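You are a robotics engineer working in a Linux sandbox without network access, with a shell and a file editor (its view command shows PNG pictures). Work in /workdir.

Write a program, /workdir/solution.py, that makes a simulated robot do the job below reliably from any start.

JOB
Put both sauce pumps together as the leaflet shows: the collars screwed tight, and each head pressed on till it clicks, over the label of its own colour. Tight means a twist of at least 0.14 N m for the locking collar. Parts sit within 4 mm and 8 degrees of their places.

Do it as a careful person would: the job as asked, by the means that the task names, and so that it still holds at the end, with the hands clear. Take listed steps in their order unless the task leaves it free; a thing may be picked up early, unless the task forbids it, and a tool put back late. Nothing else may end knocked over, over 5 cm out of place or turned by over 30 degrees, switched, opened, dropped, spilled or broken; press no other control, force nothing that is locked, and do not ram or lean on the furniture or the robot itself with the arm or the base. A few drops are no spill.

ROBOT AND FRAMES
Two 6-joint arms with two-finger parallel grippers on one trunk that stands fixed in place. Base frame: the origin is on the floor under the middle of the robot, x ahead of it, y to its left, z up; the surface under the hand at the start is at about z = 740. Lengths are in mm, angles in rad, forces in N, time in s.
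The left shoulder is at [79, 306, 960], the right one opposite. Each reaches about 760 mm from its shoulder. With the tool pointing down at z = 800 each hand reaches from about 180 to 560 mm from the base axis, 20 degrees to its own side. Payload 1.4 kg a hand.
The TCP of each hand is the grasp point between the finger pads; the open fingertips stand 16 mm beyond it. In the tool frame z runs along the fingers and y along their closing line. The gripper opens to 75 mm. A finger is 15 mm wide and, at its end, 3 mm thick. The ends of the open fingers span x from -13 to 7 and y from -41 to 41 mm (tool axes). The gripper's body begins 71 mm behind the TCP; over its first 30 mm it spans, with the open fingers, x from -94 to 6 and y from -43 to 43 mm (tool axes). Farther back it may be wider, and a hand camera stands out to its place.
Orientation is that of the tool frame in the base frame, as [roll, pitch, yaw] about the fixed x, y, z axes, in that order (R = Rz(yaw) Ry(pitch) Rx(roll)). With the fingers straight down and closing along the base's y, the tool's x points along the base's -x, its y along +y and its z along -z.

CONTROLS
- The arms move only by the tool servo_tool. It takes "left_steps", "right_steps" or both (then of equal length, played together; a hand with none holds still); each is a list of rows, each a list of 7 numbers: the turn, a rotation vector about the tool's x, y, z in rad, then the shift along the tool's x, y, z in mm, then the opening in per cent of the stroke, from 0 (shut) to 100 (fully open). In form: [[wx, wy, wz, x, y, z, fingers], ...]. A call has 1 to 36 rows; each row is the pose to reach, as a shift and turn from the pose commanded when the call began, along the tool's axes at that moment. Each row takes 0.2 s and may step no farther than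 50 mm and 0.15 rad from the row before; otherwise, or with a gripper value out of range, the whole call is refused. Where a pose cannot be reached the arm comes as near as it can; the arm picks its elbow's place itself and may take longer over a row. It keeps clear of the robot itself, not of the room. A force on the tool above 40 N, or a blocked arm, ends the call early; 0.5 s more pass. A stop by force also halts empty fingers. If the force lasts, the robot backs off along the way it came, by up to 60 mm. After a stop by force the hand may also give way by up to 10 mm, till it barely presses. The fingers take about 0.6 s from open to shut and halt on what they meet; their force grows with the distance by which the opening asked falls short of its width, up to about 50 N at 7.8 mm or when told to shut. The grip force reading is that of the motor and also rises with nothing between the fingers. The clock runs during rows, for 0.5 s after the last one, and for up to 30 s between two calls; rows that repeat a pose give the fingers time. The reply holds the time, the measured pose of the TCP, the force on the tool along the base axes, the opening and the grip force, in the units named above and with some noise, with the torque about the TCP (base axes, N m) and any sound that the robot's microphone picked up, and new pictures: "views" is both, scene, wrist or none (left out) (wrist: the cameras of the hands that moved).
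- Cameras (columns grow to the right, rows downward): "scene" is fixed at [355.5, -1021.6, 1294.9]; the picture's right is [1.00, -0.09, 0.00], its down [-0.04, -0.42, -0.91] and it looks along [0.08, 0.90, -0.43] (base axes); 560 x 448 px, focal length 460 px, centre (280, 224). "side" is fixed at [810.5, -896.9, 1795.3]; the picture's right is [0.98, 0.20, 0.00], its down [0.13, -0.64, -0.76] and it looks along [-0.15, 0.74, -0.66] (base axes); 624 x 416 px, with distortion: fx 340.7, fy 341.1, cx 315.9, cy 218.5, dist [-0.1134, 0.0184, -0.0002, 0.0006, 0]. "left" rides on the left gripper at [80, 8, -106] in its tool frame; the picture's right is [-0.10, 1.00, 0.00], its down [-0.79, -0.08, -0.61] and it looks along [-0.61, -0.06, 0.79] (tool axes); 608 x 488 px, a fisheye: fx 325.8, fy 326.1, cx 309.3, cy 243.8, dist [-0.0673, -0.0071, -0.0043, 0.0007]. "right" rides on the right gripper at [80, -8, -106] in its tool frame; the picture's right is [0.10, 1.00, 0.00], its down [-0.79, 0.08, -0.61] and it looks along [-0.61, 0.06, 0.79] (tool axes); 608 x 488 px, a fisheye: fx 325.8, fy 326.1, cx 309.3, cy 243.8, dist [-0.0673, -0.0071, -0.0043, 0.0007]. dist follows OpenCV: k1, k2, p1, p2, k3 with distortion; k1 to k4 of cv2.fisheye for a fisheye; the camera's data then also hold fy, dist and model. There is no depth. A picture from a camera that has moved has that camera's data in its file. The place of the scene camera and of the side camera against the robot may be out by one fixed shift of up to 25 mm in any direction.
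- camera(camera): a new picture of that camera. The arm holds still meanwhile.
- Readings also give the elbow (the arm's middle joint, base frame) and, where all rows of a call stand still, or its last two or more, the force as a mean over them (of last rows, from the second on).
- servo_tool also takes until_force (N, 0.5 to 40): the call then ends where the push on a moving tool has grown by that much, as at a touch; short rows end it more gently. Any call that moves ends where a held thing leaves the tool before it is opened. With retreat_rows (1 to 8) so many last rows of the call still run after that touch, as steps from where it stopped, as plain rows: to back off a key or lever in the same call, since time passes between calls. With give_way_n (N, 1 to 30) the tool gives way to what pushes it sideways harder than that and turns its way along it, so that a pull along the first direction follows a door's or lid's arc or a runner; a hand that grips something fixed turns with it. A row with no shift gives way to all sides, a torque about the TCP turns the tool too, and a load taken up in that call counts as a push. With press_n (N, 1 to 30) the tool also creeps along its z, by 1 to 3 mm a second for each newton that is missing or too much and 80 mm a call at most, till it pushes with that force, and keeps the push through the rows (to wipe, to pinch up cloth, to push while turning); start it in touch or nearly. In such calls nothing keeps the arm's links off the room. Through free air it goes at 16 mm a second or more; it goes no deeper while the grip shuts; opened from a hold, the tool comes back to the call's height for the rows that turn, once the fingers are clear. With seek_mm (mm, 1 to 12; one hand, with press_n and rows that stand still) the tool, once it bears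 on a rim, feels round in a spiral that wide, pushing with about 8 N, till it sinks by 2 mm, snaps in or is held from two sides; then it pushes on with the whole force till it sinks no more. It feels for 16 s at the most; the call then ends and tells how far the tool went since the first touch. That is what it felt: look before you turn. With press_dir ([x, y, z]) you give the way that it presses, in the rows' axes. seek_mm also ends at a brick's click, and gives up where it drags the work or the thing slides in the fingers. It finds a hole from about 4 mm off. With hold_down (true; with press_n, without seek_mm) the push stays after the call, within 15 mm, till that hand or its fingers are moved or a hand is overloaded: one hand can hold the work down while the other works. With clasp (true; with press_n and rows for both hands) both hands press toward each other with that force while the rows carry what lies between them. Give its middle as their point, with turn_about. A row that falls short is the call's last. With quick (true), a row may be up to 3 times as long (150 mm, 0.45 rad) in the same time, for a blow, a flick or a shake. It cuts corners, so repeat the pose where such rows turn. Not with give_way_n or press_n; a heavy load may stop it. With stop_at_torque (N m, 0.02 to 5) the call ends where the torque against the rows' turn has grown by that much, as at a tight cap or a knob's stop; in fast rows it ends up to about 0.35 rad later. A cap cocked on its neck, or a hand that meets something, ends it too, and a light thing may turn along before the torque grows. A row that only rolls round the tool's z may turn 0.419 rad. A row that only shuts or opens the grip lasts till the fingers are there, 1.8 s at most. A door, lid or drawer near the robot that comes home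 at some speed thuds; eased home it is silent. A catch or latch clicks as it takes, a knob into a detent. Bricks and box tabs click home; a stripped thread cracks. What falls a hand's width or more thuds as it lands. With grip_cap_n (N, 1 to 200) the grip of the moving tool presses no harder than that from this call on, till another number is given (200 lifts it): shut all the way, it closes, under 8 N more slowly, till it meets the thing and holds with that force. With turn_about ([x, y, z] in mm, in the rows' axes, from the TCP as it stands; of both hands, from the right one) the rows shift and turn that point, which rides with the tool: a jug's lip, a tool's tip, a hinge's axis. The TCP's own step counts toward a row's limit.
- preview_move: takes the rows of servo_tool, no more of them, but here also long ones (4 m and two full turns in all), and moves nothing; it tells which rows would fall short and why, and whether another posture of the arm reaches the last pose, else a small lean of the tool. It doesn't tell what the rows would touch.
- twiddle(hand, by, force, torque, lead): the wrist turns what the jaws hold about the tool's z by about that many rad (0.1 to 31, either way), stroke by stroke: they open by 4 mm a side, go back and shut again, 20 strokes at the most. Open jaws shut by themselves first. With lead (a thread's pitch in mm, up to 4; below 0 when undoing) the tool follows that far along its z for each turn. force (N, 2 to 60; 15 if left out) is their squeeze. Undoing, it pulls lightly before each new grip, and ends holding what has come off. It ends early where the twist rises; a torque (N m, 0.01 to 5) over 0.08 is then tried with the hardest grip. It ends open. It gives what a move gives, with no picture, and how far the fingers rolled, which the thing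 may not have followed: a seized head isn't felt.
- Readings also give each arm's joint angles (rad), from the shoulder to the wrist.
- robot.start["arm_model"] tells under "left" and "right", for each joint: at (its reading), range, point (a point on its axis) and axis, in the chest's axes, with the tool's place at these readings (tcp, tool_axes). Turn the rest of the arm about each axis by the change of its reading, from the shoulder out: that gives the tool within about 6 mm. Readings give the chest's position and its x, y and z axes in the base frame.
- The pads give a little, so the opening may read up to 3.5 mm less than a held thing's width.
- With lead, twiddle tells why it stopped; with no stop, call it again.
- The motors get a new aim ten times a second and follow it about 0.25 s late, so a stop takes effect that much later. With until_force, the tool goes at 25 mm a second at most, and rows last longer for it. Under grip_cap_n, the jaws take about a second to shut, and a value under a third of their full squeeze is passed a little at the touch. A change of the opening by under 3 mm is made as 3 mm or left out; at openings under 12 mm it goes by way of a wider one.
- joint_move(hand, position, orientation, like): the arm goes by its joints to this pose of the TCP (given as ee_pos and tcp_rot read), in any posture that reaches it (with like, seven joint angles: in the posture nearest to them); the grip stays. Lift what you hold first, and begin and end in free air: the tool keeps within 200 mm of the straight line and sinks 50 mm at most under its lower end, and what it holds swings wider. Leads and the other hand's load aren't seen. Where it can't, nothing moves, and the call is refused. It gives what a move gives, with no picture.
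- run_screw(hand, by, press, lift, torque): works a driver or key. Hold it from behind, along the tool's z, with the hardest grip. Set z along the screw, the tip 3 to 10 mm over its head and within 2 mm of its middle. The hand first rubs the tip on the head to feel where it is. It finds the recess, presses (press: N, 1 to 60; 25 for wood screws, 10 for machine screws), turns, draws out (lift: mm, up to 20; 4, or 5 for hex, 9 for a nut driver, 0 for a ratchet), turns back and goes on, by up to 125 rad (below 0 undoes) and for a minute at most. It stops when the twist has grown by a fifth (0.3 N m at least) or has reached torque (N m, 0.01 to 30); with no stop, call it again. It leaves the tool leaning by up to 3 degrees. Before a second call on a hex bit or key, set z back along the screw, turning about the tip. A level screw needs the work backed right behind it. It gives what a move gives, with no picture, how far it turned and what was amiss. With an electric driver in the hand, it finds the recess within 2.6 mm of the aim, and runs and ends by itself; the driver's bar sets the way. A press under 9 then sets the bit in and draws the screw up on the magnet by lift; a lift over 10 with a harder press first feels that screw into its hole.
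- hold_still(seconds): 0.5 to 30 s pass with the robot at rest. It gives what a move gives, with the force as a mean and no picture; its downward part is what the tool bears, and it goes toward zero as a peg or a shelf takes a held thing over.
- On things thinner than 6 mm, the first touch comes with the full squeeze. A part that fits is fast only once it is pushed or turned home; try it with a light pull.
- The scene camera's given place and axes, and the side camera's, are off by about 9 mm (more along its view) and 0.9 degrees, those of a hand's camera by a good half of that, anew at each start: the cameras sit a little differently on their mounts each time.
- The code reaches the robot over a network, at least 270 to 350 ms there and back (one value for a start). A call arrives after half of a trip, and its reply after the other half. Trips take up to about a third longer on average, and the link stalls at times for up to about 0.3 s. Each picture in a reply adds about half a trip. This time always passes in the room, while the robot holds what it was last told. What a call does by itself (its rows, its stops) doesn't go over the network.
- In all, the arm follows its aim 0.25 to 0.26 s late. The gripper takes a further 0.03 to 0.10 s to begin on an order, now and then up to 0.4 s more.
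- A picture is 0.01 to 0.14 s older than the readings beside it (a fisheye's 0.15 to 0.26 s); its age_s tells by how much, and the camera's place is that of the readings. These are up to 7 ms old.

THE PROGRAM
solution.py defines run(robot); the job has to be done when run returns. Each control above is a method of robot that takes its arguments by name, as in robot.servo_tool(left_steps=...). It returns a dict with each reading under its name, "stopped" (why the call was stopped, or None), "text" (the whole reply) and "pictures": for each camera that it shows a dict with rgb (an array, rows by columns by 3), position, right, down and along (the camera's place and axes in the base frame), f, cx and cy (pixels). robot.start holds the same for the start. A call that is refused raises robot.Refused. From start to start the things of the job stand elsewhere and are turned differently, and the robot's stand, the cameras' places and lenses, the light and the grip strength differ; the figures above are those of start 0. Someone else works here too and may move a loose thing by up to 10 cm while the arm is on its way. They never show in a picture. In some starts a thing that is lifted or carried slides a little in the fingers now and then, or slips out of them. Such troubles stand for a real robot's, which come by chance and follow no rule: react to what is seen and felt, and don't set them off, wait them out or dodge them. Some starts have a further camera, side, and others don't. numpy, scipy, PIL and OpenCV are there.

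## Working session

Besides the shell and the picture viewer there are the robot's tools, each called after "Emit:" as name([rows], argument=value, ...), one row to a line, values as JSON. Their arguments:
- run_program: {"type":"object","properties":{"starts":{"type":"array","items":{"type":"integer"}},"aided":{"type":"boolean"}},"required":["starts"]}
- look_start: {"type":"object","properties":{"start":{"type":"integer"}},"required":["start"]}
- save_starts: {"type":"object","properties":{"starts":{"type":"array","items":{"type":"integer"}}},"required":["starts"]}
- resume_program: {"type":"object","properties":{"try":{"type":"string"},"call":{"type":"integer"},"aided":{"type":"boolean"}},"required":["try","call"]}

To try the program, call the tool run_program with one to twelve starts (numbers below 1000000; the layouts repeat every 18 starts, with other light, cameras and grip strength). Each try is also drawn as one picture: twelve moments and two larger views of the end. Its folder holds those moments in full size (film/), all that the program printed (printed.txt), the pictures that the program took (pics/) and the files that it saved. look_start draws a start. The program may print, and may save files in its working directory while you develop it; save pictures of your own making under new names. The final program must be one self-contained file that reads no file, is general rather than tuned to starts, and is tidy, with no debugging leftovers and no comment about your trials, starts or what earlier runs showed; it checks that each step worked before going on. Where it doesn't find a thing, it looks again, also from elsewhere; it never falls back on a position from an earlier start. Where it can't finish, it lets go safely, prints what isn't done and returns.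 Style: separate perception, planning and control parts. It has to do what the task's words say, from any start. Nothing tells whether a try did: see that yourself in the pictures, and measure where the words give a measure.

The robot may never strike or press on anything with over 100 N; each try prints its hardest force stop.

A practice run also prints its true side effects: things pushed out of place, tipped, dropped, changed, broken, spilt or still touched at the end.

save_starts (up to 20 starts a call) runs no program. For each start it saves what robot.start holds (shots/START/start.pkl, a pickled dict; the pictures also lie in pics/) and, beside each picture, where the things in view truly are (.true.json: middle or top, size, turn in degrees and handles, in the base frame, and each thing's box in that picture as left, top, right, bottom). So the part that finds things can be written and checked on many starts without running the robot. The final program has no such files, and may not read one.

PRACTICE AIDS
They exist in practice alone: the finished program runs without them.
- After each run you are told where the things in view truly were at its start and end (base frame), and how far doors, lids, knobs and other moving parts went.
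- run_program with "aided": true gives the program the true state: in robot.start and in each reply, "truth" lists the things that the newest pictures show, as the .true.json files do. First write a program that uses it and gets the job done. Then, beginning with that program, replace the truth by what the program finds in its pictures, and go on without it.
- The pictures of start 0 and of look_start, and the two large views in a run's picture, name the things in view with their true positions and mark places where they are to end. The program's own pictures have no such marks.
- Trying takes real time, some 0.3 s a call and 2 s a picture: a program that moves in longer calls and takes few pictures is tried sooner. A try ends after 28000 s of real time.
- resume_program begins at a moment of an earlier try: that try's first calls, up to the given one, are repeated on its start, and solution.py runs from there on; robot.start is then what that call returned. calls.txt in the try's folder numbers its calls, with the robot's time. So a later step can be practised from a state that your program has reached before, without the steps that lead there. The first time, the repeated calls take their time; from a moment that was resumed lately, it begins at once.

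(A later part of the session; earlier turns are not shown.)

```bash
cd /workdir; cat src/i_hand.py src/k_fitter.py
```

```text
# ======================================================================
# Control: moving soft arms whose joints stick
# ======================================================================

# A moving joint trails its command by its friction, which grows with its load, and by what its weight pulls.
LAG = np.array([7.2, 7.8, 18.3, 19.5, 17.0, 14.3]) / 1000
LAG_BY_LOAD = np.array([0, 1.94, 0, 0, 8.0, 0]) / 1000
DROOP = np.array([0.3, -1.9, -23.6, 1.2, 0, 0.3]) / 1000
DROOP_BY_LOAD = np.array([0, -0.1, 4.0, -5.0, -3.0, 0]) / 1000
STIFFNESS = np.array([80.0, 80.0, 80.0, 12.0, 10.0, 10.0])
SHOULDER = 1
EVEN_WEIGHTS = np.diag([1, 1, 1, 35, 35, 35])
RUN_UPS = np.array(list(itertools.product((-1.5, -1, 1, 1.5), repeat=6))) * (0.02, 0.03, 0.03, 0.036, 0.036, 0.032)


def learn_lag(learnt, ways, shortfall, gain):
    """Adds to what is learnt of the lag of each joint, backward and forward."""
    learnt += gain * np.clip(shortfall, -0.015, 0.015) * np.array([ways < 0, ways > 0])
    np.clip(learnt, -0.025, 0.025, out=learnt)


class Hand:
    """Drives one arm and its gripper. Rows count from the last command, so that is kept track of."""

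    def __init__(self, robot, scene, side):
        self.robot, self.scene, self.side = robot, scene, side
        self.arm = scene.arms[side]
        self.kinematics = self.arm.kinematics
        self.command = self.kinematics.first_joints.copy()
        self.command_known = True
        self.opening = FULL_OPENING
        self.travel_lag, self.landing_lag = np.zeros((2, 2, 6))
        self.wrench, self.push = np.zeros(6), 0.0
        self.partner = self.hold = None
        self.clicks = 0

    @property
    def joints(self):
        return self.arm.stance.joints

    @property
    def load(self):
        return next((thing for thing in self.scene.things if thing.holder is self.arm), None)

    def lag(self, joints, ways, learnt=None):
        """How far the command must be ahead of joints that turn these ways (-1, 0 or 1)."""
        load = self.kinematics.gravity(joints)
        back, forth = self.travel_lag if learnt is None else learnt
        return (DROOP + DROOP_BY_LOAD * load + ways * (LAG + LAG_BY_LOAD * np.abs(load))
                + (back * (1 - ways) + forth * (1 + ways)) / 2)

    def read(self, reply):
        """Takes the readings of both arms, for an arm at rest creeps on."""
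        for hand in (self, self.partner):
            joints = hand.kinematics.solve(read_tool(reply, hand.side))
            if not np.isnan(joints).any():
                drive = np.clip((hand.command - joints) / 0.01, -1, 1)
                self.scene.take_stances({hand.side: Stance(joints, drive, reply[hand.side + "_grip_width"])})
            hand.wrench = np.r_[reply[hand.side + "_ft_force"], reply[hand.side + "_moment"]]
            hand.clicks += any(sound in reply["text"] for sound in ("snap", "click"))

    def notice_drops(self):
        for hand in (self, self.partner):
            if hand.load and hand.arm.stance.opening < hand.hold.width - 7:
                self.scene.lose(hand.load)
                raise Snag(f"a part slipped out of the {hand.side} hand")

    def call(self, control, **arguments):
        try:
            return getattr(self.robot, control)(**arguments)
        except self.robot.Refused as refusal:
            raise Snag(f"the {self.side} arm refused a move: {refusal}") from refusal

    def play(self, commands, rest=1, **options):
        """Sends commanded postures as rows, and holds the last one for some more."""
        rows = [self.command]
        for command in commands:
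            move = difference(self.kinematics.tool(command), self.kinematics.tool(rows[-1]))
            parts = int(np.ceil(max(np.linalg.norm(move[:3]) / 45, np.linalg.norm(move[3:]) / 0.135, 0.01)))
            rows.extend(np.linspace(rows[-1], command, parts + 1)[1:])
        rows = np.clip(rows[1:] + rows[-1:] * rest, *(self.kinematics.range + (0.005, -0.005)).T)
        for first in range(0, len(rows), 36):
            back = inverse(self.kinematics.tool(self.command))
            moves = [back @ self.kinematics.tool(row) for row in rows[first:first + 36]]
            steps = [[*rotation_vector(move[:3, :3]), *move[:3, 3], self.opening / FULL_OPENING * 100] for move in moves]
            reply = self.call("servo_tool", **{self.side + "_steps": np.array(steps).tolist()}, **options)
            self.command = rows[first:first + 36][-1]
            self.read(reply)
            short = "out of reach" in reply["text"]
            for hand in (self, self.partner) if reply["stopped"] else [self] * short:
                hand.command, hand.command_known = hand.joints + hand.lag(hand.joints, np.zeros(6)), False
            self.notice_drops()
            if reply["stopped"]:
                raise Snag(f"the {self.side} arm stopped: {reply['stopped']}")
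            if short:
                raise OutOfReach(f"the {self.side} arm fell short")
        return reply

    def effort(self, joints, force, point):
        """How much farther to command the joints for a point of the tool (in its frame) to bear down with a force."""
        place = apply(self.kinematics.tool(joints), point)
        return -force / 1000 * self.kinematics.jacobian(joints, place)[2] / STIFFNESS

    def note_push(self, force):
        """A change of its push bends the arm in ways that its readings do not show."""
        self.scene.unsettle(self.arm, (force - self.push) / 10)
        self.push = force

    def follow(self, path, pace=1.0, force=None, point=PAD, **options):
        """Moves through a dense path of postures; at pace 1 the tool goes some 170 mm a second.

        With a force, or two for its beginning and end, the move is in touch and bears down so hard at a point.
        """
        path = np.array(path)
        tools = [self.kinematics.tool(joints) for joints in path]
        moves = np.array([difference(b, a) for a, b in zip(tools, tools[1:])])
        rows = np.maximum(np.linalg.norm(moves[:, :3], axis=1) / 34, np.abs(np.diff(path, axis=0)).max(1) / 0.1) / pace
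        rows = np.r_[0, np.cumsum(rows + 1e-6)]
        times = np.linspace(0, 1, 3 + int(1.25 * rows[-1]))
        times = rows[-1] * (times - 0.1 * np.sin(2 * np.pi * times))
        path = np.array([np.interp(times, rows, angles) for angles in path.T]).T
        ways, turned, commands = np.zeros(6), path[0], []
        for joints in path[1:]:
            moving = np.abs(joints - turned) > 0.002
            ways, turned = np.where(moving, np.sign(joints - turned), ways), np.where(moving, joints, turned)
            commands.append(joints + self.lag(joints, ways))
        first, last = np.broadcast_to(force or 0, 2)
        self.note_push(last)
        if force is None:
            reply = self.play(commands, rest=2, **options)
            learn_lag(self.travel_lag, ways, path[-1] - self.joints, 0.35)
            return reply
        commands = [command + self.effort(joints, first, point) for command, joints in zip(commands, path[1:])]
        rise = np.linspace(0, last - first, 1 + int(np.ceil(abs(last - first) / 2.5)))[1:]
        return self.play(commands + [commands[-1] + self.effort(path[-1], more, point) for more in rise], rest=2, **options)

    def regain_command(self):
        """After a stop neither arm's command is known; a move by the joints, in free air, sets it anew."""
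        if not self.command_known:
            tool = self.kinematics.tool(self.joints)
            roll, pitch = np.arctan2(tool[2, 1], tool[2, 2]), -np.arcsin(tool[2, 0])
            reply = self.call("joint_move", hand=self.side, position=tool[:3, 3].tolist(),
                              orientation=[roll, pitch, np.arctan2(tool[1, 0], tool[0, 0])])
            self.command, self.command_known = self.joints.copy(), True
            self.read(reply)

    def travel(self, goal):
        """Goes to a posture by a clear route; where the robot will not go on, it turns back and shuns that posture."""
        if np.abs(goal - self.joints).max() > 0.02:
            path = Space(self.scene, self.arm).route(goal, self.arm.stance.opening if self.load else self.opening)
            try:
                self.follow(path)
            except OutOfReach:
                self.arm.barred.append(self.joints)
                passed = np.abs(np.array(path) - self.joints).max(1).argmin()
                self.follow([self.joints, *path[passed::-1]])
                raise
        self.regain_command()

    def withdraw(self):
        if np.abs(parked(self.arm) - self.joints).max() > 0.08 or not self.command_known:
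            self.travel(parked(self.arm))

    def trace(self, tools, pace, force=None, point=PAD, **options):
        """Moves the tool through a dense row of true poses, the first of which is its own."""
        path = self.arm.joints_for(np.array(tools))
        path = path[:np.r_[self.kinematics.leeway(path[1:]) > -0.12, False].argmin() + 1]
        if len(path) < 2 or np.isnan(path).any():
            raise OutOfReach(f"the {self.side} arm cannot reach there")
        return self.follow(path - path[0] + self.joints, pace, force, point, **options)

    def slide(self, target, pace=0.4, force=None, point=PAD):
        """Moves the tool in a straight line to a true pose."""
        twist = difference(target, self.arm.tool)
        shares = np.linspace(0, 1, 2 + int(max(np.linalg.norm(twist[:3]) / 4, np.linalg.norm(twist[3:]) / 0.03)))
        return self.trace([nudged(self.arm.tool, twist * share) for share in shares], pace, force, point)

    def rise(self, height):
        self.slide(shifted(self.arm.tool, EZ * height))

    def miss(self, target, point):
        """The twist about a point of the tool (in its frame) that would bring the tool to a pose."""
        return about(self.arm.tool[:3, :3] @ point) @ difference(target, self.arm.tool)

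    def run_up(self, point):
        """Turns of all joints, none of them small, that together bring a point of the tool nearly straight down."""
        twists = RUN_UPS @ (about(apply(self.arm.tool, point)) @ self.arm.joint_rates()).T
        costs = (((twists + (0, 0, 13, 0, 0, 0)) * (1, 1, 0.5, 30, 30, 20)) ** 2).sum(1)
        return RUN_UPS[np.where(RUN_UPS[:, SHOULDER] > 0, costs, np.inf).argmin()]

    def land(self, target, run_up):
        """Backs off and comes to a pose again, for only joints that are under way stop where they should."""
        goal = self.joints + self.arm.errors[PLAY] * self.arm.stance.drive
        goal = goal + self.arm.joints_for(target) - self.arm.joints_for(self.arm.tool)
        if not self.kinematics.leeway(goal) > -0.12:
            raise OutOfReach(f"the {self.side} arm cannot reach there")
        ways = np.sign(run_up)
        end = goal + self.lag(goal, ways, self.landing_lag) - self.arm.errors[PLAY] * ways
        back = goal - run_up + self.lag(goal, -ways)
        self.play([*np.linspace(self.command, back, 4)[1:], back, back, *np.linspace(end - run_up, end, 8)[1:], end, end,
                   goal + self.lag(goal, 0 * ways)], rest=0)
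        return goal - self.joints

    def settle(self, target, point, within, weights=EVEN_WEIGHTS, tries=8):
        """Lands anew till the weighted miss at a point of the tool (in its frame) is within so many mm."""
        run_up = self.run_up(point)
        for count in range(tries):
            if np.linalg.norm(weights @ self.miss(target, point)) < within * (1 + 0.08 * count):
                break
            learn_lag(self.landing_lag, np.sign(run_up), self.land(target, run_up), max(0.6 - 0.1 * count, 0.3))

    def arc(self, point):
        """The twist about a point for each mm that the shoulder alone lifts it."""
        twist = about(point) @ self.arm.joint_rates()[:, SHOULDER]
        return twist / twist[2]

    def dip(self, point, depth):
        """Lowers a point by the shoulder alone: the other joints stay stuck, so the way is known exactly."""
        ways = np.eye(6)[SHOULDER] * np.sign(depth)
        turn = ways * abs(depth / (about(point) @ self.arm.joint_rates())[2, SHOULDER])
        start = self.joints + self.lag(self.joints, ways)
        self.play(np.linspace(start, start + turn, 4))

    def relax(self):
        """Takes the push out of the joints without moving them."""
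        self.note_push(0)
        self.play([self.joints + self.lag(self.joints, np.zeros(6))], rest=0)

    def set_opening(self, opening, **options):
        self.opening = min(opening, FULL_OPENING)
        return self.play([self.command], rest=4, **options)

    def picture(self):
        reply = self.play([], views="wrist")
        view = View(reply["pictures"][self.side], self.side, self.scene.stances())
        self.scene.aim(view)
        return view


# ======================================================================
# Control: taking parts up and putting them down
# ======================================================================

UNTOUCHED = spread(0.1, 0.1, 0.002, 0.002)
TOUCHED = spread(0.5, 0.7, 0.01, 0.01)
LET_GO = spread(1.0, 1.5, 0.015, 0.02)


class Handler:
    """Grips and releases parts, by eye. The worker is the hand that last went for one."""

    def __init__(self, scene, hands, eyes):
        self.scene, self.hands, self.eyes = scene, hands, eyes
        self.worker = hands["left"]

    def reach_for(self, arm, part, target, opening, beside=()):
        """Brings an open hand down, past the things beside a part, to a pose that is a function of the part's."""
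        hand = self.hands[arm.side]
        hand.partner.withdraw()
        self.worker, hand.opening = hand, opening
        lift = EZ * headroom(target(), (part, *beside))
        above = shifted(target(), lift)
        hand.travel(Space(self.scene, arm).raised(arm.joints_for(above), max(TABLE + 150 - above[2, 3], 30)))
        self.eyes.inspect(hand, part)
        hand.travel(arm.joints_for(shifted(target(), lift)))
        self.eyes.inspect(hand, part)
        hand.settle(shifted(target(), lift), PAD, 2.0, np.diag([1, 1, 0.3, 35, 35, 35]))
        hand.slide(target())

    def grip(self, part, hold, target):
        """Shuts the fingers on a part, which the pads then centre and square."""
        hand = self.worker
        self.eyes.inspect(hand, part)
        hand.settle(target(), PAD, 1.3)
        hand.hold = hold
        hand.set_opening(0, grip_cap_n=hold.force)
        if not -5 < hand.arm.stance.opening - hold.width < 2.5:
            self.scene.lose(part)
            raise Snag(f"the fingers did not close on the {part.kind.name}")
        self.scene.hand_over(part, hand.arm)
        rolled = np.r_[0, 0, 0, 0.1 * part.place[:3, 2] * bool(part.kind.folds)]
        self.scene.loosen(part, part.give(0.5, 2.0, 0.5, 0.05, 0.02, 0.05) + np.outer(rolled, rolled))
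        centre = part.place[:3, :3] @ (EZ * (hold.height + 5))
        self.scene.insist(part, np.r_[EY, np.cross(centre, EY)], -(part.place[:3, 3] + centre)[1], 0.3)
        for axis in part.place[:3, :3].T:
            if abs(axis[1]) < 0.3 and (len(hold.azimuths) == 2 or axis @ part.place[:3, 2] > 0.9):
                self.scene.insist(part, np.r_[0, 0, 0, np.cross(axis, EY)], -axis[1], 0.012)

    def take(self, part, leg, beside=()):
        def target():
            return part.pose @ leg.grip

        self.reach_for(leg.arm, part, target, leg.opening, beside)
        self.grip(part, leg.hold, target)

    def pick_up(self, part, leg):
        self.take(part, leg)
        self.worker.rise(25)
        self.scene.loosen(part, TOUCHED)
        self.eyes.look(self.worker, part)

    def release(self):
        hand = self.worker
        self.scene.hand_over(hand.load, None)
        hand.relax()
        hand.set_opening(hand.hold.width + RELEASE_OPENING)

    def let_go(self, beside=()):
        part = self.worker.load
        self.release()
        self.scene.loosen(part, LET_GO)
        self.worker.rise(headroom(self.worker.arm.tool, (part, *beside)))

    def set_down(self, spot):
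        """Stands or lays the held part on a free spot."""
        hand, part = self.worker, self.worker.load
        hand.travel(hand.arm.joints_for(shifted(spot, EZ * 25) @ inverse(part.place)))
        self.scene.loosen(part, UNTOUCHED)
        self.eyes.look(hand, part)
        hand.settle(shifted(spot, EZ * 15) @ inverse(part.place), part.place[:3, 3], 2.0)
        hand.slide(shifted(spot, -EZ) @ inverse(part.place), 0.25, (0, 2), part.place[:3, 3])
        self.let_go()
        self.scene.put(part, *((part.pose, ASKEW) if has_toppled(spot) else (resting(self.scene, part.pose), FRESH)))
        self.eyes.inspect(hand, part)

    def put_aside(self):
        """Puts whatever is held on a free spot."""
        hand = self.worker
        if hand.load:
            hand.partner.withdraw()
            self.eyes.look(hand, hand.load)
            self.set_down(plan_parking(self.scene, hand.load, hand.hold))

    def back_off(self, seat):
        """After a snag, frees the worker from what it is at; it keeps a part that has not entered its seat."""
        hand = self.worker
        if hand.load and seat and seat.has_entered():
            self.release()
            self.scene.loosen(seat.part, LET_GO)
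            self.eyes.look(hand, seat.part)
        elif not hand.load and hand.opening == 0:
            hand.set_opening(hand.hold.width + RELEASE_OPENING)
        if hand.arm.tool[2, 3] < TABLE + HIGHEST_PUMP + 25:
            with contextlib.suppress(OutOfReach):
                over_seat = hand.load and seat and seat.is_under_part(40)
                hand.rise(max(25, seat.fitting.clear - seat.height) if over_seat else 25 if hand.load else OVER_PISTON)


# ======================================================================
# Control: fitting a part into its seat
# ======================================================================

HOVER = 7.0
JOSTLE = spread(0.6, 0.02, 0.001, 0.01)


class Fitter:
    """Sets one part into its seat, while the other hand's camera watches from the side."""

    def __init__(self, handler, seat):
        self.handler, self.scene, self.eyes = handler, handler.scene, handler.eyes
        self.seat, self.part = seat, seat.part
        self.name = f"fitting the {seat.colour} pump's {self.part.kind.name.split()[-1]}"
        self.watcher, self.clicks_before = None, 0

    @property
    def hand(self):
        return self.handler.worker

    @property
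    def lookers(self):
        return [hand for hand in (self.watcher, self.hand) if hand]

    @property
    def foot(self):
        """The held part's foot in the tool's frame."""
        return self.part.place[:3, 3]

    def tool_for(self, place):
        return place @ inverse(self.part.place)

    def measure(self, touched=True):
        """Looks at the part and its seat with both cameras; gives how well the part shows."""
        seat = self.seat
        self.scene.loosen(self.part, TOUCHED if touched else UNTOUCHED)
        if touched and seat.stack:
            self.scene.jostle(seat.stack, seat.stack[0].pose[:3, 3], JOSTLE)
            for earlier in seat.earlier:
                earlier.bind(self.scene)
        return joint_quality([self.eyes.look(hand, seat.support, self.part)[1][self.part] for hand in self.lookers])

    def fetch(self):
        """Gets the part into a hand that can take it to its seat, by way of a free spot if need be."""
        self.handler.put_aside()
        self.clicks_before = self.hand.clicks
        for _ in range(6):
            leg, direct = plan_leg(self.scene, self.seat)
            self.handler.pick_up(self.part, leg)
            if direct:
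                return self.seat.align(leg.goal)
            self.handler.set_down(leg.goal)
        raise Snag(f"no grip takes the {self.part.kind.name} to its place")

    def bring(self):
        self.hand.travel(self.hand.arm.joints_for(self.tool_for(self.seat.at(self.seat.fitting.clear))))
        self.eyes.inspect(self.hand, self.seat.support)
        self.call_watcher()

    def call_watcher(self):
        arm, seat, tool = self.hand.arm, self.seat, self.tool_for(self.seat.home)
        reserved = arm.hand_bulk(tool, arm.stance.opening) + arm.links_at(arm.joints_for(tool))
        self.watcher = self.eyes.watch(self.hand, seat.at(5)[:3, 3], (self.part, seat.support, *seat.stack), reserved)
        self.measure()

    def take_aim(self, within):
        """Puts the part on the shoulder's arc through the mouth, a little over it."""
        arc, folds = self.hand.arc(self.part.pose[:3, 3]), self.part.kind.folds
        along_arc = np.eye(6) - np.outer(arc * (1, 1, 0, 1, 1, 1), np.eye(6)[2])
        weights = np.diag([1, 1, 0.3, 14, 14, 80 / folds if folds else 3])
        target = self.tool_for(nudged(self.seat.at(0), arc * HOVER))
        if self.hand.kinematics.leeway(self.hand.arm.joints_for(target)) < -0.04:
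            raise OutOfReach(f"the {self.part.kind.name} cannot get to its place as it is held")
        self.hand.settle(target, self.foot, within, weights @ along_arc)

    def enter(self):
        """Gets the part's foot into the mouth."""
        seat = self.seat
        for _ in range(8):
            self.take_aim(2.0)
            self.measure(touched=False)
            self.take_aim(0.6)
            self.hand.dip(self.part.pose[:3, 3], seat.height + seat.fitting.probe)
            felt = seat.has_entered()
            self.measure()
            if felt and seat.has_entered():
                return
            self.hand.rise(2 * HOVER - seat.height)
        raise Snag(f"the {self.part.kind.name} does not go in")

    def take_again(self):
        """Takes hold of the part where it has entered."""
        self.seat.align(self.part.pose)
        self.handler.take(self.part, plan_push(self.scene, self.seat), self.seat.stack)
        self.call_watcher()

    def is_deep(self):
        return self.seat.height < self.seat.fitting.short - self.seat.depth

    def is_home(self):
        """A head has to click; the other parts have to be deep enough."""
        return self.hand.clicks > self.clicks_before if self.seat.fitting is HEAD_FITTING else self.is_deep()

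    def push_home(self):
        """Takes the part down stride by stride, harder each time that it falls short, and lets go of it."""
        seat = self.seat
        stride, forces, pushed = np.clip(seat.depth / 3, 4, 20), list(seat.fitting.forces), 0
        while forces:
            goal = max(seat.height - stride, -seat.depth)
            self.hand.slide(self.tool_for(seat.at(goal)), 0.25, (pushed, forces[0]), self.foot)
            pushed = forces[0]
            self.measure()
            if self.is_home():
                break
            if not seat.has_entered():
                raise Snag(f"the {self.part.kind.name} is not in its mouth")
            if goal == -seat.depth or seat.height > goal + stride / 3:
                forces.pop(0)
        self.handler.let_go(seat.stack)

    def check(self):
        """Makes sure that the part sits in its place."""
        name = self.part.kind.name
        if self.measure() < GOOD_FIT:
            self.scene.lose(self.part)
        if not self.seat.holds():
            raise Snag(f"the {name} does not sit right")
        if self.seat.fitting is HEAD_FITTING and not (self.is_home() or self.is_deep()):
            raise Snag(f"the {name} has not clicked")

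    def check_spring(self):
        """Makes sure that the spring has dropped out of sight."""
        if joint_quality([self.scene.fit(hand.picture(), self.part) for hand in self.lookers]) > SURE_FIT:
            raise Snag("the spring has not dropped into the barrel")
        self.seat.go_farther()

    def do(self):
        if not self.seat.has_entered():
            self.fetch()
            self.bring()
            self.enter()
            self.push_home()
        elif self.part.kind is not SPRING:
            self.take_again()
            self.push_home()
        if self.part.kind is SPRING:
            self.check_spring()
        else:
            self.check()
        self.seat.adopt(self.scene)
        with contextlib.suppress(OutOfReach):
            self.hand.partner.withdraw()
```

```bash
cd /workdir; cat src/a_geometry.py src/b_arm.py; cat dev/x_harness.py dev/x_a.py dev/x_res.py dev/ck.py
```

```text
"""Puts two sauce pumps together as their leaflet shows, with two soft arms and their hand cameras."""

import contextlib
import functools
import itertools
from collections import namedtuple

import cv2
import numpy as np
from scipy import ndimage
from scipy.linalg import block_diag
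from scipy.spatial import ConvexHull

# ======================================================================
# Geometry (mm, rad; poses are 4 x 4 matrices)
# ======================================================================

EX, EY, EZ = np.eye(3)
FINGERS_DOWN = np.diag([-1.0, 1.0, -1.0])


def unit(v):
    v = np.asarray(v, float)
    return v / (np.linalg.norm(v, axis=-1, keepdims=True) + 1e-12)


def wrap(angle, period=2 * np.pi):
    return (angle + period / 2) % period - period / 2


def rotation(vector):
    return cv2.Rodrigues(np.asarray(vector, float))[0]


def rotation_vector(matrix):
    axis = np.array([matrix[2, 1] - matrix[1, 2], matrix[0, 2] - matrix[2, 0], matrix[1, 0] - matrix[0, 1]]) / 2
    sine, cosine = np.linalg.norm(axis), (np.trace(matrix) - 1) / 2
    if cosine < -0.99:
        return cv2.Rodrigues(np.ascontiguousarray(matrix))[0].ravel()
    return axis * (np.arctan2(sine, cosine) / sine if sine > 1e-9 else 1.0)


def pose(position=(0, 0, 0), turn=None):
    result = np.eye(4)
    result[:3, 3] = position
    if turn is not None:
        result[:3, :3] = turn
    return result


def upright(x, y, z, yaw=0.0):
    return pose((x, y, z), rotation(EZ * yaw))


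def inverse(p):
    return pose(-p[:3, :3].T @ p[:3, 3], p[:3, :3].T)


def apply(p, points):
    return np.asarray(points, float) @ p[:3, :3].T + p[:3, 3]


def nudged(p, twist):
    """The pose shifted by twist[:3] and turned about its own origin by twist[3:]."""
    return pose(p[:3, 3] + twist[:3], rotation(twist[3:]) @ p[:3, :3])


def difference(p, reference):
    """The twist that nudges reference to p."""
    return np.r_[p[:3, 3] - reference[:3, 3], rotation_vector(p[:3, :3] @ reference[:3, :3].T)]


def shifted(p, shift):
    return pose(p[:3, 3] + shift, p[:3, :3])


def yaw_of(p):
    return np.arctan2(p[1, 0] - p[0, 1], p[0, 0] + p[1, 1])


def tilt_of(p):
    return np.arccos(np.clip(p[2, 2], -1, 1))


def cross_matrix(v):
    return np.array([[0, -v[2], v[1]], [v[2], 0, -v[0]], [-v[1], v[0], 0]])


def about(point):
    """Turns a twist about the base frame's origin into the same twist about a point."""
    return np.block([[np.eye(3), -cross_matrix(point)], [np.zeros((3, 3)), np.eye(3)]])


class Solid:
    """A convex body round some points: its half-spaces, and points along its edges."""

    def __init__(self, points, spacing=5.0):
        self.points = np.asarray(points, float)
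        hull = ConvexHull(self.points)
        self.planes = np.unique(hull.equations.round(4), axis=0)
        self.middle = (self.points.min(0) + self.points.max(0)) / 2
        self.radius = np.linalg.norm(self.points - self.middle, axis=1).max()
        lines = []
        for face, neighbours in enumerate(hull.neighbors):
            for corner, other in enumerate(neighbours):
                if other > face and hull.equations[face, :3] @ hull.equations[other, :3] < 0.999:
                    start, end = self.points[np.delete(hull.simplices[face], corner)]
                    lines.append(np.linspace(start, end, 2 + int(np.linalg.norm(end - start) / spacing)))
        self.outline = np.unique(np.vstack(lines).round(2), axis=0)

    def distance(self, points):
        """A lower bound of the distance to each point, negative inside."""
        return (points @ self.planes[:, :3].T + self.planes[:, 3]).max(-1)

    def hides(self, eye, points, margin):
        """Whether the body, grown by margin, stands between the eye and each point."""
        start = self.planes[:, :3] @ eye + self.planes[:, 3] - margin
        rate = (points - eye) @ self.planes[:, :3].T + 1e-9
        crossing = -start / rate
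        enter = np.where(rate < 0, crossing, 0).max(1)
        leave = np.where(rate > 0, crossing, 1).min(1)
        return enter < np.minimum(leave, 1)


def block(low, high, spacing=5.0):
    return Solid(list(itertools.product(*zip(low, high))), spacing)


def drum(radius, bottom, top, frame=np.eye(4), top_radius=None, spacing=8.0):
    angles = np.arange(16) * np.pi / 8
    rings = ((radius, bottom), (top_radius or radius, top))
    return Solid(apply(frame, [(r * np.cos(a), r * np.sin(a), z) for r, z in rings for a in angles]), spacing)


class Bulk:
    """Solids at their places; each piece is (solid, pose)."""

    def __init__(self, pieces=()):
        self.pieces = list(pieces)
        self.middles = np.array([apply(place, solid.middle) for solid, place in self.pieces]).reshape(-1, 3)
        self.radii = np.array([solid.radius for solid, _ in self.pieces])

    def __add__(self, other):
        return Bulk(self.pieces + other.pieces)

    def lowest(self):
        return min((solid.points @ place[2, :3]).min() + place[2, 3] for solid, place in self.pieces)

    def corners(self):
        return np.vstack([apply(place, solid.points) for solid, place in self.pieces])

    def apart_from(self, point, margin):
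        """Only the pieces that are farther than a margin from a point."""
        return Bulk((solid, place) for solid, place in self.pieces if solid.distance(apply(inverse(place), point)) > margin)

    def gap(self, other, enough):
        """The distance to another bulk (negative where they overlap), but no more than enough."""
        apart = np.linalg.norm(self.middles[:, None] - other.middles, axis=2) - self.radii[:, None] - other.radii
        for i, k in np.argwhere(apart < enough):
            (first, first_place), (second, second_place) = self.pieces[i], other.pieces[k]
            forth = inverse(second_place) @ first_place
            back = inverse(forth)
            if max(second.distance(apply(forth, first.middle)) - first.radius,
                   first.distance(apply(back, second.middle)) - second.radius) < enough:
                enough = min(enough, second.distance(apply(forth, first.outline)).min(),
                             first.distance(apply(back, second.outline)).min())
        return enough

    def hides(self, eye, points, margin):
        """Whether any of it stands between the eye and each point."""
        hidden = np.zeros(len(points), bool)
        if not self.pieces:
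            return hidden
        sight, to_middles = points - eye, self.middles - eye
        lengths = (sight * sight).sum(1)[:, None]
        products = sight @ to_middles.T
        along = np.clip(products / lengths, 0, 1)
        near = along * (along * lengths - 2 * products) + (to_middles ** 2).sum(1) < (self.radii + abs(margin)) ** 2
        for k in np.flatnonzero(near.any(0)):
            solid, back, asked = self.pieces[k][0], inverse(self.pieces[k][1]), near[:, k] & ~hidden
            hidden[asked] = solid.hides(apply(back, eye), apply(back, points[asked]), margin)
        return hidden


# ======================================================================
# The arms' geometry
# ======================================================================

SQUARE_POSTURE = np.array([0, 0, 1, 1, 1, 0]) * np.pi / 2


def swing(axis, point, angle):
    """The motion of a turn about a line."""
    turn = rotation(axis * angle)
    return pose(point - turn @ point, turn)


class Kinematics:
    """An arm as it is built: a turning base, three joints in one upright plane, and two at the wrist."""

    def __init__(self, model, chest):
        self.indices = [i for i, axis in enumerate(model["axis"]) if any(axis)]
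        self.first_joints = np.array(model["at"])[self.indices]
        self.range = np.array(model["range"])[self.indices]
        self.zero = self.first_joints
        self.points = np.array(model["point"])[self.indices] + chest
        self.axes = unit(np.array(model["axis"])[self.indices])
        self.zero_tool = pose(np.add(model["tcp"], chest), np.array(model["tool_axes"]).T)
        tool, self.points, axes = self.forward(SQUARE_POSTURE)
        self.zero, self.axes, self.zero_tool = SQUARE_POSTURE, axes.round(), pose(tool[:3, 3], tool[:3, :3].round())
        self.points[:, 1] = self.points[0, 1]
        self.points[4:] = (self.points[5, 0], self.points[0, 1], self.points[4, 2])
        self.base = self.points[0]
        self.wrist = apply(inverse(self.zero_tool), self.points[5])

    def forward(self, joints):
        """The tool's pose, and a point on each joint's axis with the axis."""
        motion, points, axes = np.eye(4), [], []
        for axis, point, angle in zip(self.axes, self.points, joints - self.zero):
            points.append(motion[:3, :3] @ point + motion[:3, 3])
            axes.append(motion[:3, :3] @ axis)
            motion = motion @ swing(axis, point, angle)
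        return motion @ self.zero_tool, np.array(points), np.array(axes)

    def tool(self, joints):
        return self.forward(joints)[0]

    def jacobian(self, joints, point):
        """The twist about a point for a turn of each joint."""
        _, points, axes = self.forward(joints)
        return np.vstack([np.cross(axes, point - points).T, axes.T])

    def gravity(self, joints):
        """Roughly the torque (N m) that the arm's own weight puts on each joint."""
        tool, points, axes = self.forward(joints)
        centres = np.array([points[0], (points[1] + points[2]) / 2, (points[2] + points[3]) / 2, points[4], points[5],
                            apply(tool, (-44, 0, -90))])
        weights = np.triu(np.tile([0, 1.2, 0.9, 0.45, 0.4, 0.7], (6, 1))) * 9.81e-3
        moments = weights @ centres - weights.sum(1)[:, None] * points
        return axes[:, 1] * moments[:, 0] - axes[:, 0] * moments[:, 1]

    def solve(self, tools):
        """The joints for one tool pose or many; NaN where the arm is too short."""
        tools = np.asarray(tools)
        wrist = tools[..., :3, :3] @ self.wrist + tools[..., :3, 3]
        out, across = wrist[..., 0] - self.base[0], wrist[..., 1] - self.base[1]
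        yaw = np.arctan2(across, out)
        turn = tools[..., :3, :3] @ self.zero_tool[:3, :3].T
        cos, sin = np.cos(yaw)[..., None], np.sin(yaw)[..., None]
        ahead, aside = cos * turn[..., 0, :] + sin * turn[..., 1, :], cos * turn[..., 1, :] - sin * turn[..., 0, :]
        pitch = np.arctan2(ahead[..., 2], turn[..., 2, 2])
        lean, roll = np.arcsin(np.clip(-aside[..., 2], -1, 1)), np.arctan2(aside[..., 0], aside[..., 1])
        shoulder, elbow, knuckle, hinge = self.points[1:5, 2] + 1j * (self.points[1:5, 0] - self.base[0])
        upper, fore = elbow - shoulder, knuckle - elbow
        goal = wrist[..., 2] + 1j * np.hypot(out, across) - (hinge - knuckle) * np.exp(1j * pitch) - shoulder
        cosine = (abs(goal) ** 2 - abs(upper) ** 2 - abs(fore) ** 2) / (2 * abs(upper) * abs(fore))
        bend = np.arccos(np.where(abs(cosine) < 1, cosine, np.nan)) - np.angle(fore / upper)
        lift = np.angle(goal) - np.angle(upper + fore * np.exp(1j * np.nan_to_num(bend)))
        angles = np.stack([yaw, lift, bend, pitch - lift - bend, lean, roll], -1)
        return self.zero + angles * self.axes.sum(1)

    def leeway(self, joints):
        """How far (rad) the joints are from their ends and the arm from being stretched; negative if beyond."""
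        ends = np.minimum(joints - self.range[:, 0], self.range[:, 1] - joints).min(-1)
        return np.nan_to_num(np.minimum(ends, (joints[..., 2] - 0.45) / 2), nan=-1)


def finger_piece(*sections):
    """A piece of a finger in tool axes, its pad at y = 0; a section is (z, the x of its back, its thickness)."""
    return Solid([(x, y, z) for z, back, thickness in sections for x in (back, 7) for y in (0, thickness)], 3.0)


FINGER = (finger_piece((16, -6.5, 2.6), (-9, -28, 7.2)), finger_piece((-9, -28, 7.2), (-50, -65, 24), (-71, -85, 25)))
PAD = np.array([-1.0, 0, 10])
FINGERTIP_CORNERS = np.array([(7, 0, 16), (-6.5, 0, 16), (-28, 0, -9)])
PALM = (block((-95, -46, -101), (8, 46, -64), 8.0), drum(33, -205, -101, pose((-44, 0, 0)), spacing=16.0))
CAMERA_BODY = block((-17, -17, -22), (17, 17, 3))
CAMERA_STALK = block((0, -12, -124), (75, 12, -108), 8.0)
LINK = drum(44, -30, 285, spacing=25.0)
KNUCKLE = drum(44, -40, 100, spacing=20.0)
WRIST_MOTOR = drum(36, 0, 108, spacing=20.0)
OTHER_FINGER = tuple(Solid(piece.points * (1, -1, 1), 3.0) for piece in FINGER)
FULL_OPENING = 75.0


def gripper_bulk(tool, opening):
    one, other = (tool @ pose((0, sign * opening / 2, 0)) for sign in (1, -1))
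    return Bulk([(piece, one) for piece in FINGER] + [(piece, other) for piece in OTHER_FINGER]
                + [(piece, tool) for piece in PALM])


def pointing(origin, direction):
    """A pose whose z runs along a direction."""
    z = unit(direction)
    x = unit(np.cross(EY if abs(z[1]) < 0.9 else EX, z))
    return pose(origin, np.array([x, np.cross(z, x), z]).T)


def link_bulk(points, axes):
    """The arm from its shoulder to its wrist."""
    forward = axes[4] * np.sign(axes[4] @ np.cross(axes[3], points[3] - points[4]))
    return Bulk([(LINK, pointing(points[1], points[2] - points[1])), (LINK, pointing(points[2], points[3] - points[2])),
                 (KNUCKLE, pointing(points[3], points[4] - points[3])), (WRIST_MOTOR, pointing(points[4], forward))])

def _doubt_between(self, thing, other, point):
    rates = (about(point) @ (self._rates(thing) - self._rates(other)))[:3]
    return rates @ self.covariance @ rates.T
Scene.doubt_between=_doubt_between

# ---------------- dev harness ----------------
import re, sys, resource, pickle, io, os, time, traceback, glob, builtins
np.set_printoptions(precision=2,suppress=True,linewidth=200)
ALLK={k.name:k for k in (STAND,*TRAYS.values(),JAR,LID,BARREL,SPRING,PISTON,COLLAR,*HEADS.values())}
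class Proxy:
    def __init__(s,robot,n=0): s.robot=robot;s.n=n;s.start=robot.start;s.Refused=robot.Refused;s.last=None;s.truth=[]
    def __getattr__(s,name):
        f=getattr(s.robot,name)
        def g(**k):
            try: r=f(**k)
            except s.Refused as e:
                log('REFUSED',name,e);raise
            s.n+=1;s.last=r if 'time' in r else s.last
            extra=[l for l in r['text'].split('\n') if not l.startswith(('time','left_','right_','chest','camera','picture','head pan'))and l.strip() and 'joints allow' not in l]
            extra=[l for l in extra if not l.startswith('stops so far')]
            if name!='camera' and (r['stopped'] or extra): log('   !',name,r['stopped'],extra,r['left_grip_width'],r['right_grip_width'])
            if 'truth' in r and r.get('pictures'): s.truth=r['truth']['things'] if isinstance(r['truth'],dict) else r['truth']
            return r
        return g
T0=(time.time(),time.process_time());PX=[None];LOGF=[None];JOB=[None]
def log(*a):
    if LOGF[0] is None: LOGF[0]=open('log.txt','w')
    builtins.print('%4d'%(PX[0].n if PX[0] else 0),*[round(x,2) if isinstance(x,float) else x for x in a],file=LOGF[0],flush=True)
def print(*a):
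    log('>>>',*a)
    if a[0]=='Snag:':
        tb=traceback.extract_tb(a[1].__traceback__);log('    at',' > '.join(f.name for f in tb if f.name not in('g','persist')))
        log('    truth',all_truth());checkpoint(JOB[0],'snag')
    if a[0]!='Done:': builtins.print(PX[0].n,*a)
class Pk(pickle.Pickler):
    def persistent_id(s,o):
        if isinstance(o,Proxy): return ('robot',0)
        if isinstance(o,Kind): return ('kind',o.name)
        if isinstance(o,type) and globals().get(o.__name__) is o and o.__module__==Scene.__module__: return ('cls',o.__name__)
class Upk(pickle.Unpickler):
    def persistent_load(s,p): return PX[0] if p[0]=='robot' else ALLK[p[1]] if p[0]=='kind' else globals()[p[1]]
def checkpoint(job,tag):
    for a in job.scene.arms.values(): a.lens.channels=None
    views,job.eyes.first_views=job.eyes.first_views,[]
    with open(f'ck_{PX[0].n}.pkl','wb') as f: Pk(f).dump(job)
    job.eyes.first_views=views
    log('CHECKPOINT',tag,'rss',resource.getrusage(resource.RUSAGE_SELF).ru_maxrss//1024,'t',PX[0].last and PX[0].last.get('time'),'wall %.0f cpu %.0f'%(time.time()-T0[0],time.process_time()-T0[1]))
def restore(path):
    PX[0].n=int(path.split('_')[-1][:-4]);job=Upk(open(path,'rb')).load()
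    for s in job.seats: s.fitting=FITTINGS[s.part.kind]
    return job
def wrapm(cls,name,after=None,before=None):
    f=getattr(cls,name)
    def g(self,*a,**k):
        if before: before(self,*a,**k)
        r=f(self,*a,**k)
        if after: after(self,r,*a,**k)
        return r
    setattr(cls,name,g)
LOOKS=[]
def keep_look(scene,v,focus=()):
    LOOKS.append(dict(n=PX[0].n,side=v.side,camera=v.camera,lens=(v.focal,v.centre,v.distortion),things=[(t.kind.name,t.pose,t in focus,t.lost,t.holder and t.holder.side) for t in scene.things],
        tools={s:(a.tool,a.stance.opening) for s,a in scene.arms.items()},truth=PX[0].truth))
def after_look(self,r,hand,*focus):
    v,F=r
    log('  look',hand.side[0],' '.join('%s%s:%.2f/%d'%('*' if t in focus else '',t.kind.name.replace(' ','')[:7],f.quality,f.extent) for t,f in F.items() if t in focus or f.extent>20 and f.quality<.5 and 'tray' not in t.kind.name))
    keep_look(self.scene,v,focus)
wrapm(Eyes,'look',after_look)
def rel(seat):
    d=difference(seat.part.pose,seat.at(0));return 'off %s rot %s'%(d[:3].round(1),np.degrees(d[3:]).round(1))
def fmt(t): return '%s %s y%.0f t%.0f'%(t['name'].split()[-1][:3],np.array(t['centre']).round().astype(int),t.get('yaw',0),t.get('tilt',0))
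def tru(part):
    c=[t for t in PX[0].truth if part.kind.name.split()[-1] in t['name'] and 'centre' in t]
    return fmt(min(c,key=lambda t:np.linalg.norm(t['centre']-part.middle))) if c else ''
def all_truth(): return ' '.join(fmt(t) for t in PX[0].truth if 'centre' in t)
def fz(hand): return 'F %s M %s'%(hand.wrench[:3].round(1),hand.wrench[3:].round(2))
def at_mouth(s): return (difference(s.part.pose,s.seat.at(0))[:3]-s.hand.arc(s.part.pose[:3,3])[:3]*s.seat.height)[:2]
wrapm(Fitter,'measure',lambda s,r,*a,**k:log(' measured',rel(s.seat),'q %.2f'%r,'sd',np.sqrt(np.diag(s.scene.doubt_between(s.part,s.seat.support,s.part.pose[:3,3]))).round(2),'st %.1f'%np.degrees(tilt_of(s.seat.support.pose)),'|',tru(s.part),tru(s.seat.support)))
wrapm(Fitter,'take_aim',lambda s,r,*a,**k:log(' aimed',rel(s.seat),'at mouth',at_mouth(s)))
wrapm(Fitter,'call_watcher',lambda s,r:s.watcher or log('NO WATCHER'))
_jq=joint_quality
def joint_quality(fits,doubt=1.0):
    r=_jq(fits,doubt)
    if sys._getframe(1).f_code.co_name=='check_spring': LOOKS.extend(dict(n=-PX[0].n-k/10,dummy=1) for k in range(len(fits)));log(' spring shows',float(r),[round(f.extent) for f in fits],tru(cur().part))
    return r
def cur(): return JOB[0].steps[0]
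wrapm(Hand,'dip',lambda s,r,*a:log(' dipped',rel(cur().seat),'at mouth',at_mouth(cur()),fz(s)))
def after_slide(s,r,target,pace=.4,force=None,point=None):
    if force is not None and JOB[0].steps and isinstance(cur(),Fitter): log(' lowered',force,rel(cur().seat),fz(s))
wrapm(Hand,'slide',after_slide)
wrapm(Handler,'grip',lambda s,r,part,hold,t:log(' gripped',s.worker.arm.stance.opening,PX[0].last[s.worker.side+'_grasp_force'],'place',part.place[:3,3].round(1),fz(s.worker)))
wrapm(Handler,'take',before=lambda s,part,leg,*a:log('TAKE',part.kind.name,leg.arm.side,'at',part.pose[:3,3].round(),'tilt %.0f pitch %.0f cost %.1f h %.0f'%(np.degrees(tilt_of(part.pose)),-np.degrees(np.arcsin(leg.grip[2,0])),leg.cost,leg.hold.height)))
wrapm(Handler,'set_down',before=lambda s,spot:log('SET DOWN',spot[:3,3].round(),'tilt %.0f'%np.degrees(tilt_of(spot))),after=lambda s,r,spot:log('   now',all_truth()))
wrapm(Scene,'take_bearings',lambda s,f,v,t:log('   bearings %.2f/%d'%(f.quality,f.extent),(f.twist*[1,1,1,1e3,1e3,1e3]).round(1),'ASTRAY' if s.covariance[s.arms[v.side].slot,s.arms[v.side].slot][30,30]>1.5 else ''))
def log_loosen(s,t,c):
    if np.array_equal(c,t.slack()): log('   SHIFTED',t.kind.name)
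    if np.array_equal(c,9*t.slack()): log('   SHIFTED FAR',t.kind.name)
wrapm(Scene,'loosen',before=log_loosen)
def logged(fn):
    def g(scene,plan,kind,*a):
        r=fn(scene,plan,kind,*a)
        log('  finds',fn.__name__[:5],kind.name,len(plan.views),'views',' '.join('%s/t%.0f:%.2f'%(apply(p,EZ*kind.height/2).round().astype(int),np.degrees(tilt_of(p)),q) for p,q in sorted(r,key=lambda e:-e[1])[:3]));return r
    return g
find_places,toppled_places=logged(find_places),logged(toppled_places)
wrapm(Eyes,'confirm',lambda s,r,t,v,p,q:q<SURE_FIT and log('   confirm',t.kind.name,apply(p,EZ*t.kind.height/2).round(),'%.2f'%q,r))
wrapm(Job,'persist',before=lambda s,a:checkpoint(s,s.steps[0].name if s.steps else 'start'))
def start_harness(robot,ck=None):
    PX[0]=Proxy(robot)
    JOB[0]=restore(ck) if ck else Job(PX[0])
    return JOB[0]
def end_harness():
    pickle.dump(LOOKS,open('looks.pkl','wb'))
TW=[]
wrapm(Screwer,'twist',lambda s,r:TW.append('%.2f'%r))
def after_turn(s,r): log(' stroke %.0f tight %s total %.0f idle %.2f z %.1f'%(np.degrees(r),s.tight,np.degrees(s.turned),np.median(s.idle_moments),s.seat.height),' '.join(TW),fz(s.hand));TW.clear()
wrapm(Screwer,'turn',after_turn)
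wrapm(Screwer,'check',before=lambda s:log('SCREWED',s.hand.side,'pitch %.0f sweep %.0f'%(np.degrees(s.stroke.pitch),np.degrees(s.stroke.sweep)),rel(s.seat),tru(s.collar)))
def run_dev(robot,ck=None,recover=False):
    job=start_harness(robot,ck)
    try:
        try:
            if not job.seats: job.prepare()
            if recover:
                try: job.recover()
                except Snag as snag: print('Snag:',snag)
            job.work()
        except Snag as snag: print('Giving up:',snag)
        except Exception: log(traceback.format_exc());checkpoint(job,'crash');builtins.print(traceback.format_exc()[-600:])
        job.finish()
    except Exception: log(traceback.format_exc())
    checkpoint(job,'end');end_harness()
def run(robot): run_dev(robot)

CK={100:406,101:264,103:245,104:333}
DROPPED|={(k,c) for k in ('jar','lid','barrel') for c in ('red','yellow')}
def run(robot):
    work=Job.work
    def short(job):
        job.steps=job.steps[:1];work(job)
    Job.work=short
    run_dev(robot,'/workdir/runs/038_start%d/ck_%d.pkl'%(N,CK[N]),True)
# load a checkpoint offline
exec(open('/workdir/dev/lib2.py').read())
ALLK={k.name:k for k in (STAND,*TRAYS.values(),JAR,LID,BARREL,SPRING,PISTON,COLLAR,*HEADS.values())}
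class Upk(pickle.Unpickler):
    def persistent_load(s,p): return None if p[0]=='robot' else ALLK[p[1]] if p[0]=='kind' else globals()[p[1]]
def load_ck(run,n):
    job=Upk(open(f'/workdir/runs/{run}/ck_{n}.pkl','rb')).load()
    for s in job.seats: s.fitting=FITTINGS[s.part.kind]
    for a in job.scene.arms.values():
        if not hasattr(a,'barred'): a.barred=[];a.lens.size=np.array([608,488])
    return job
```

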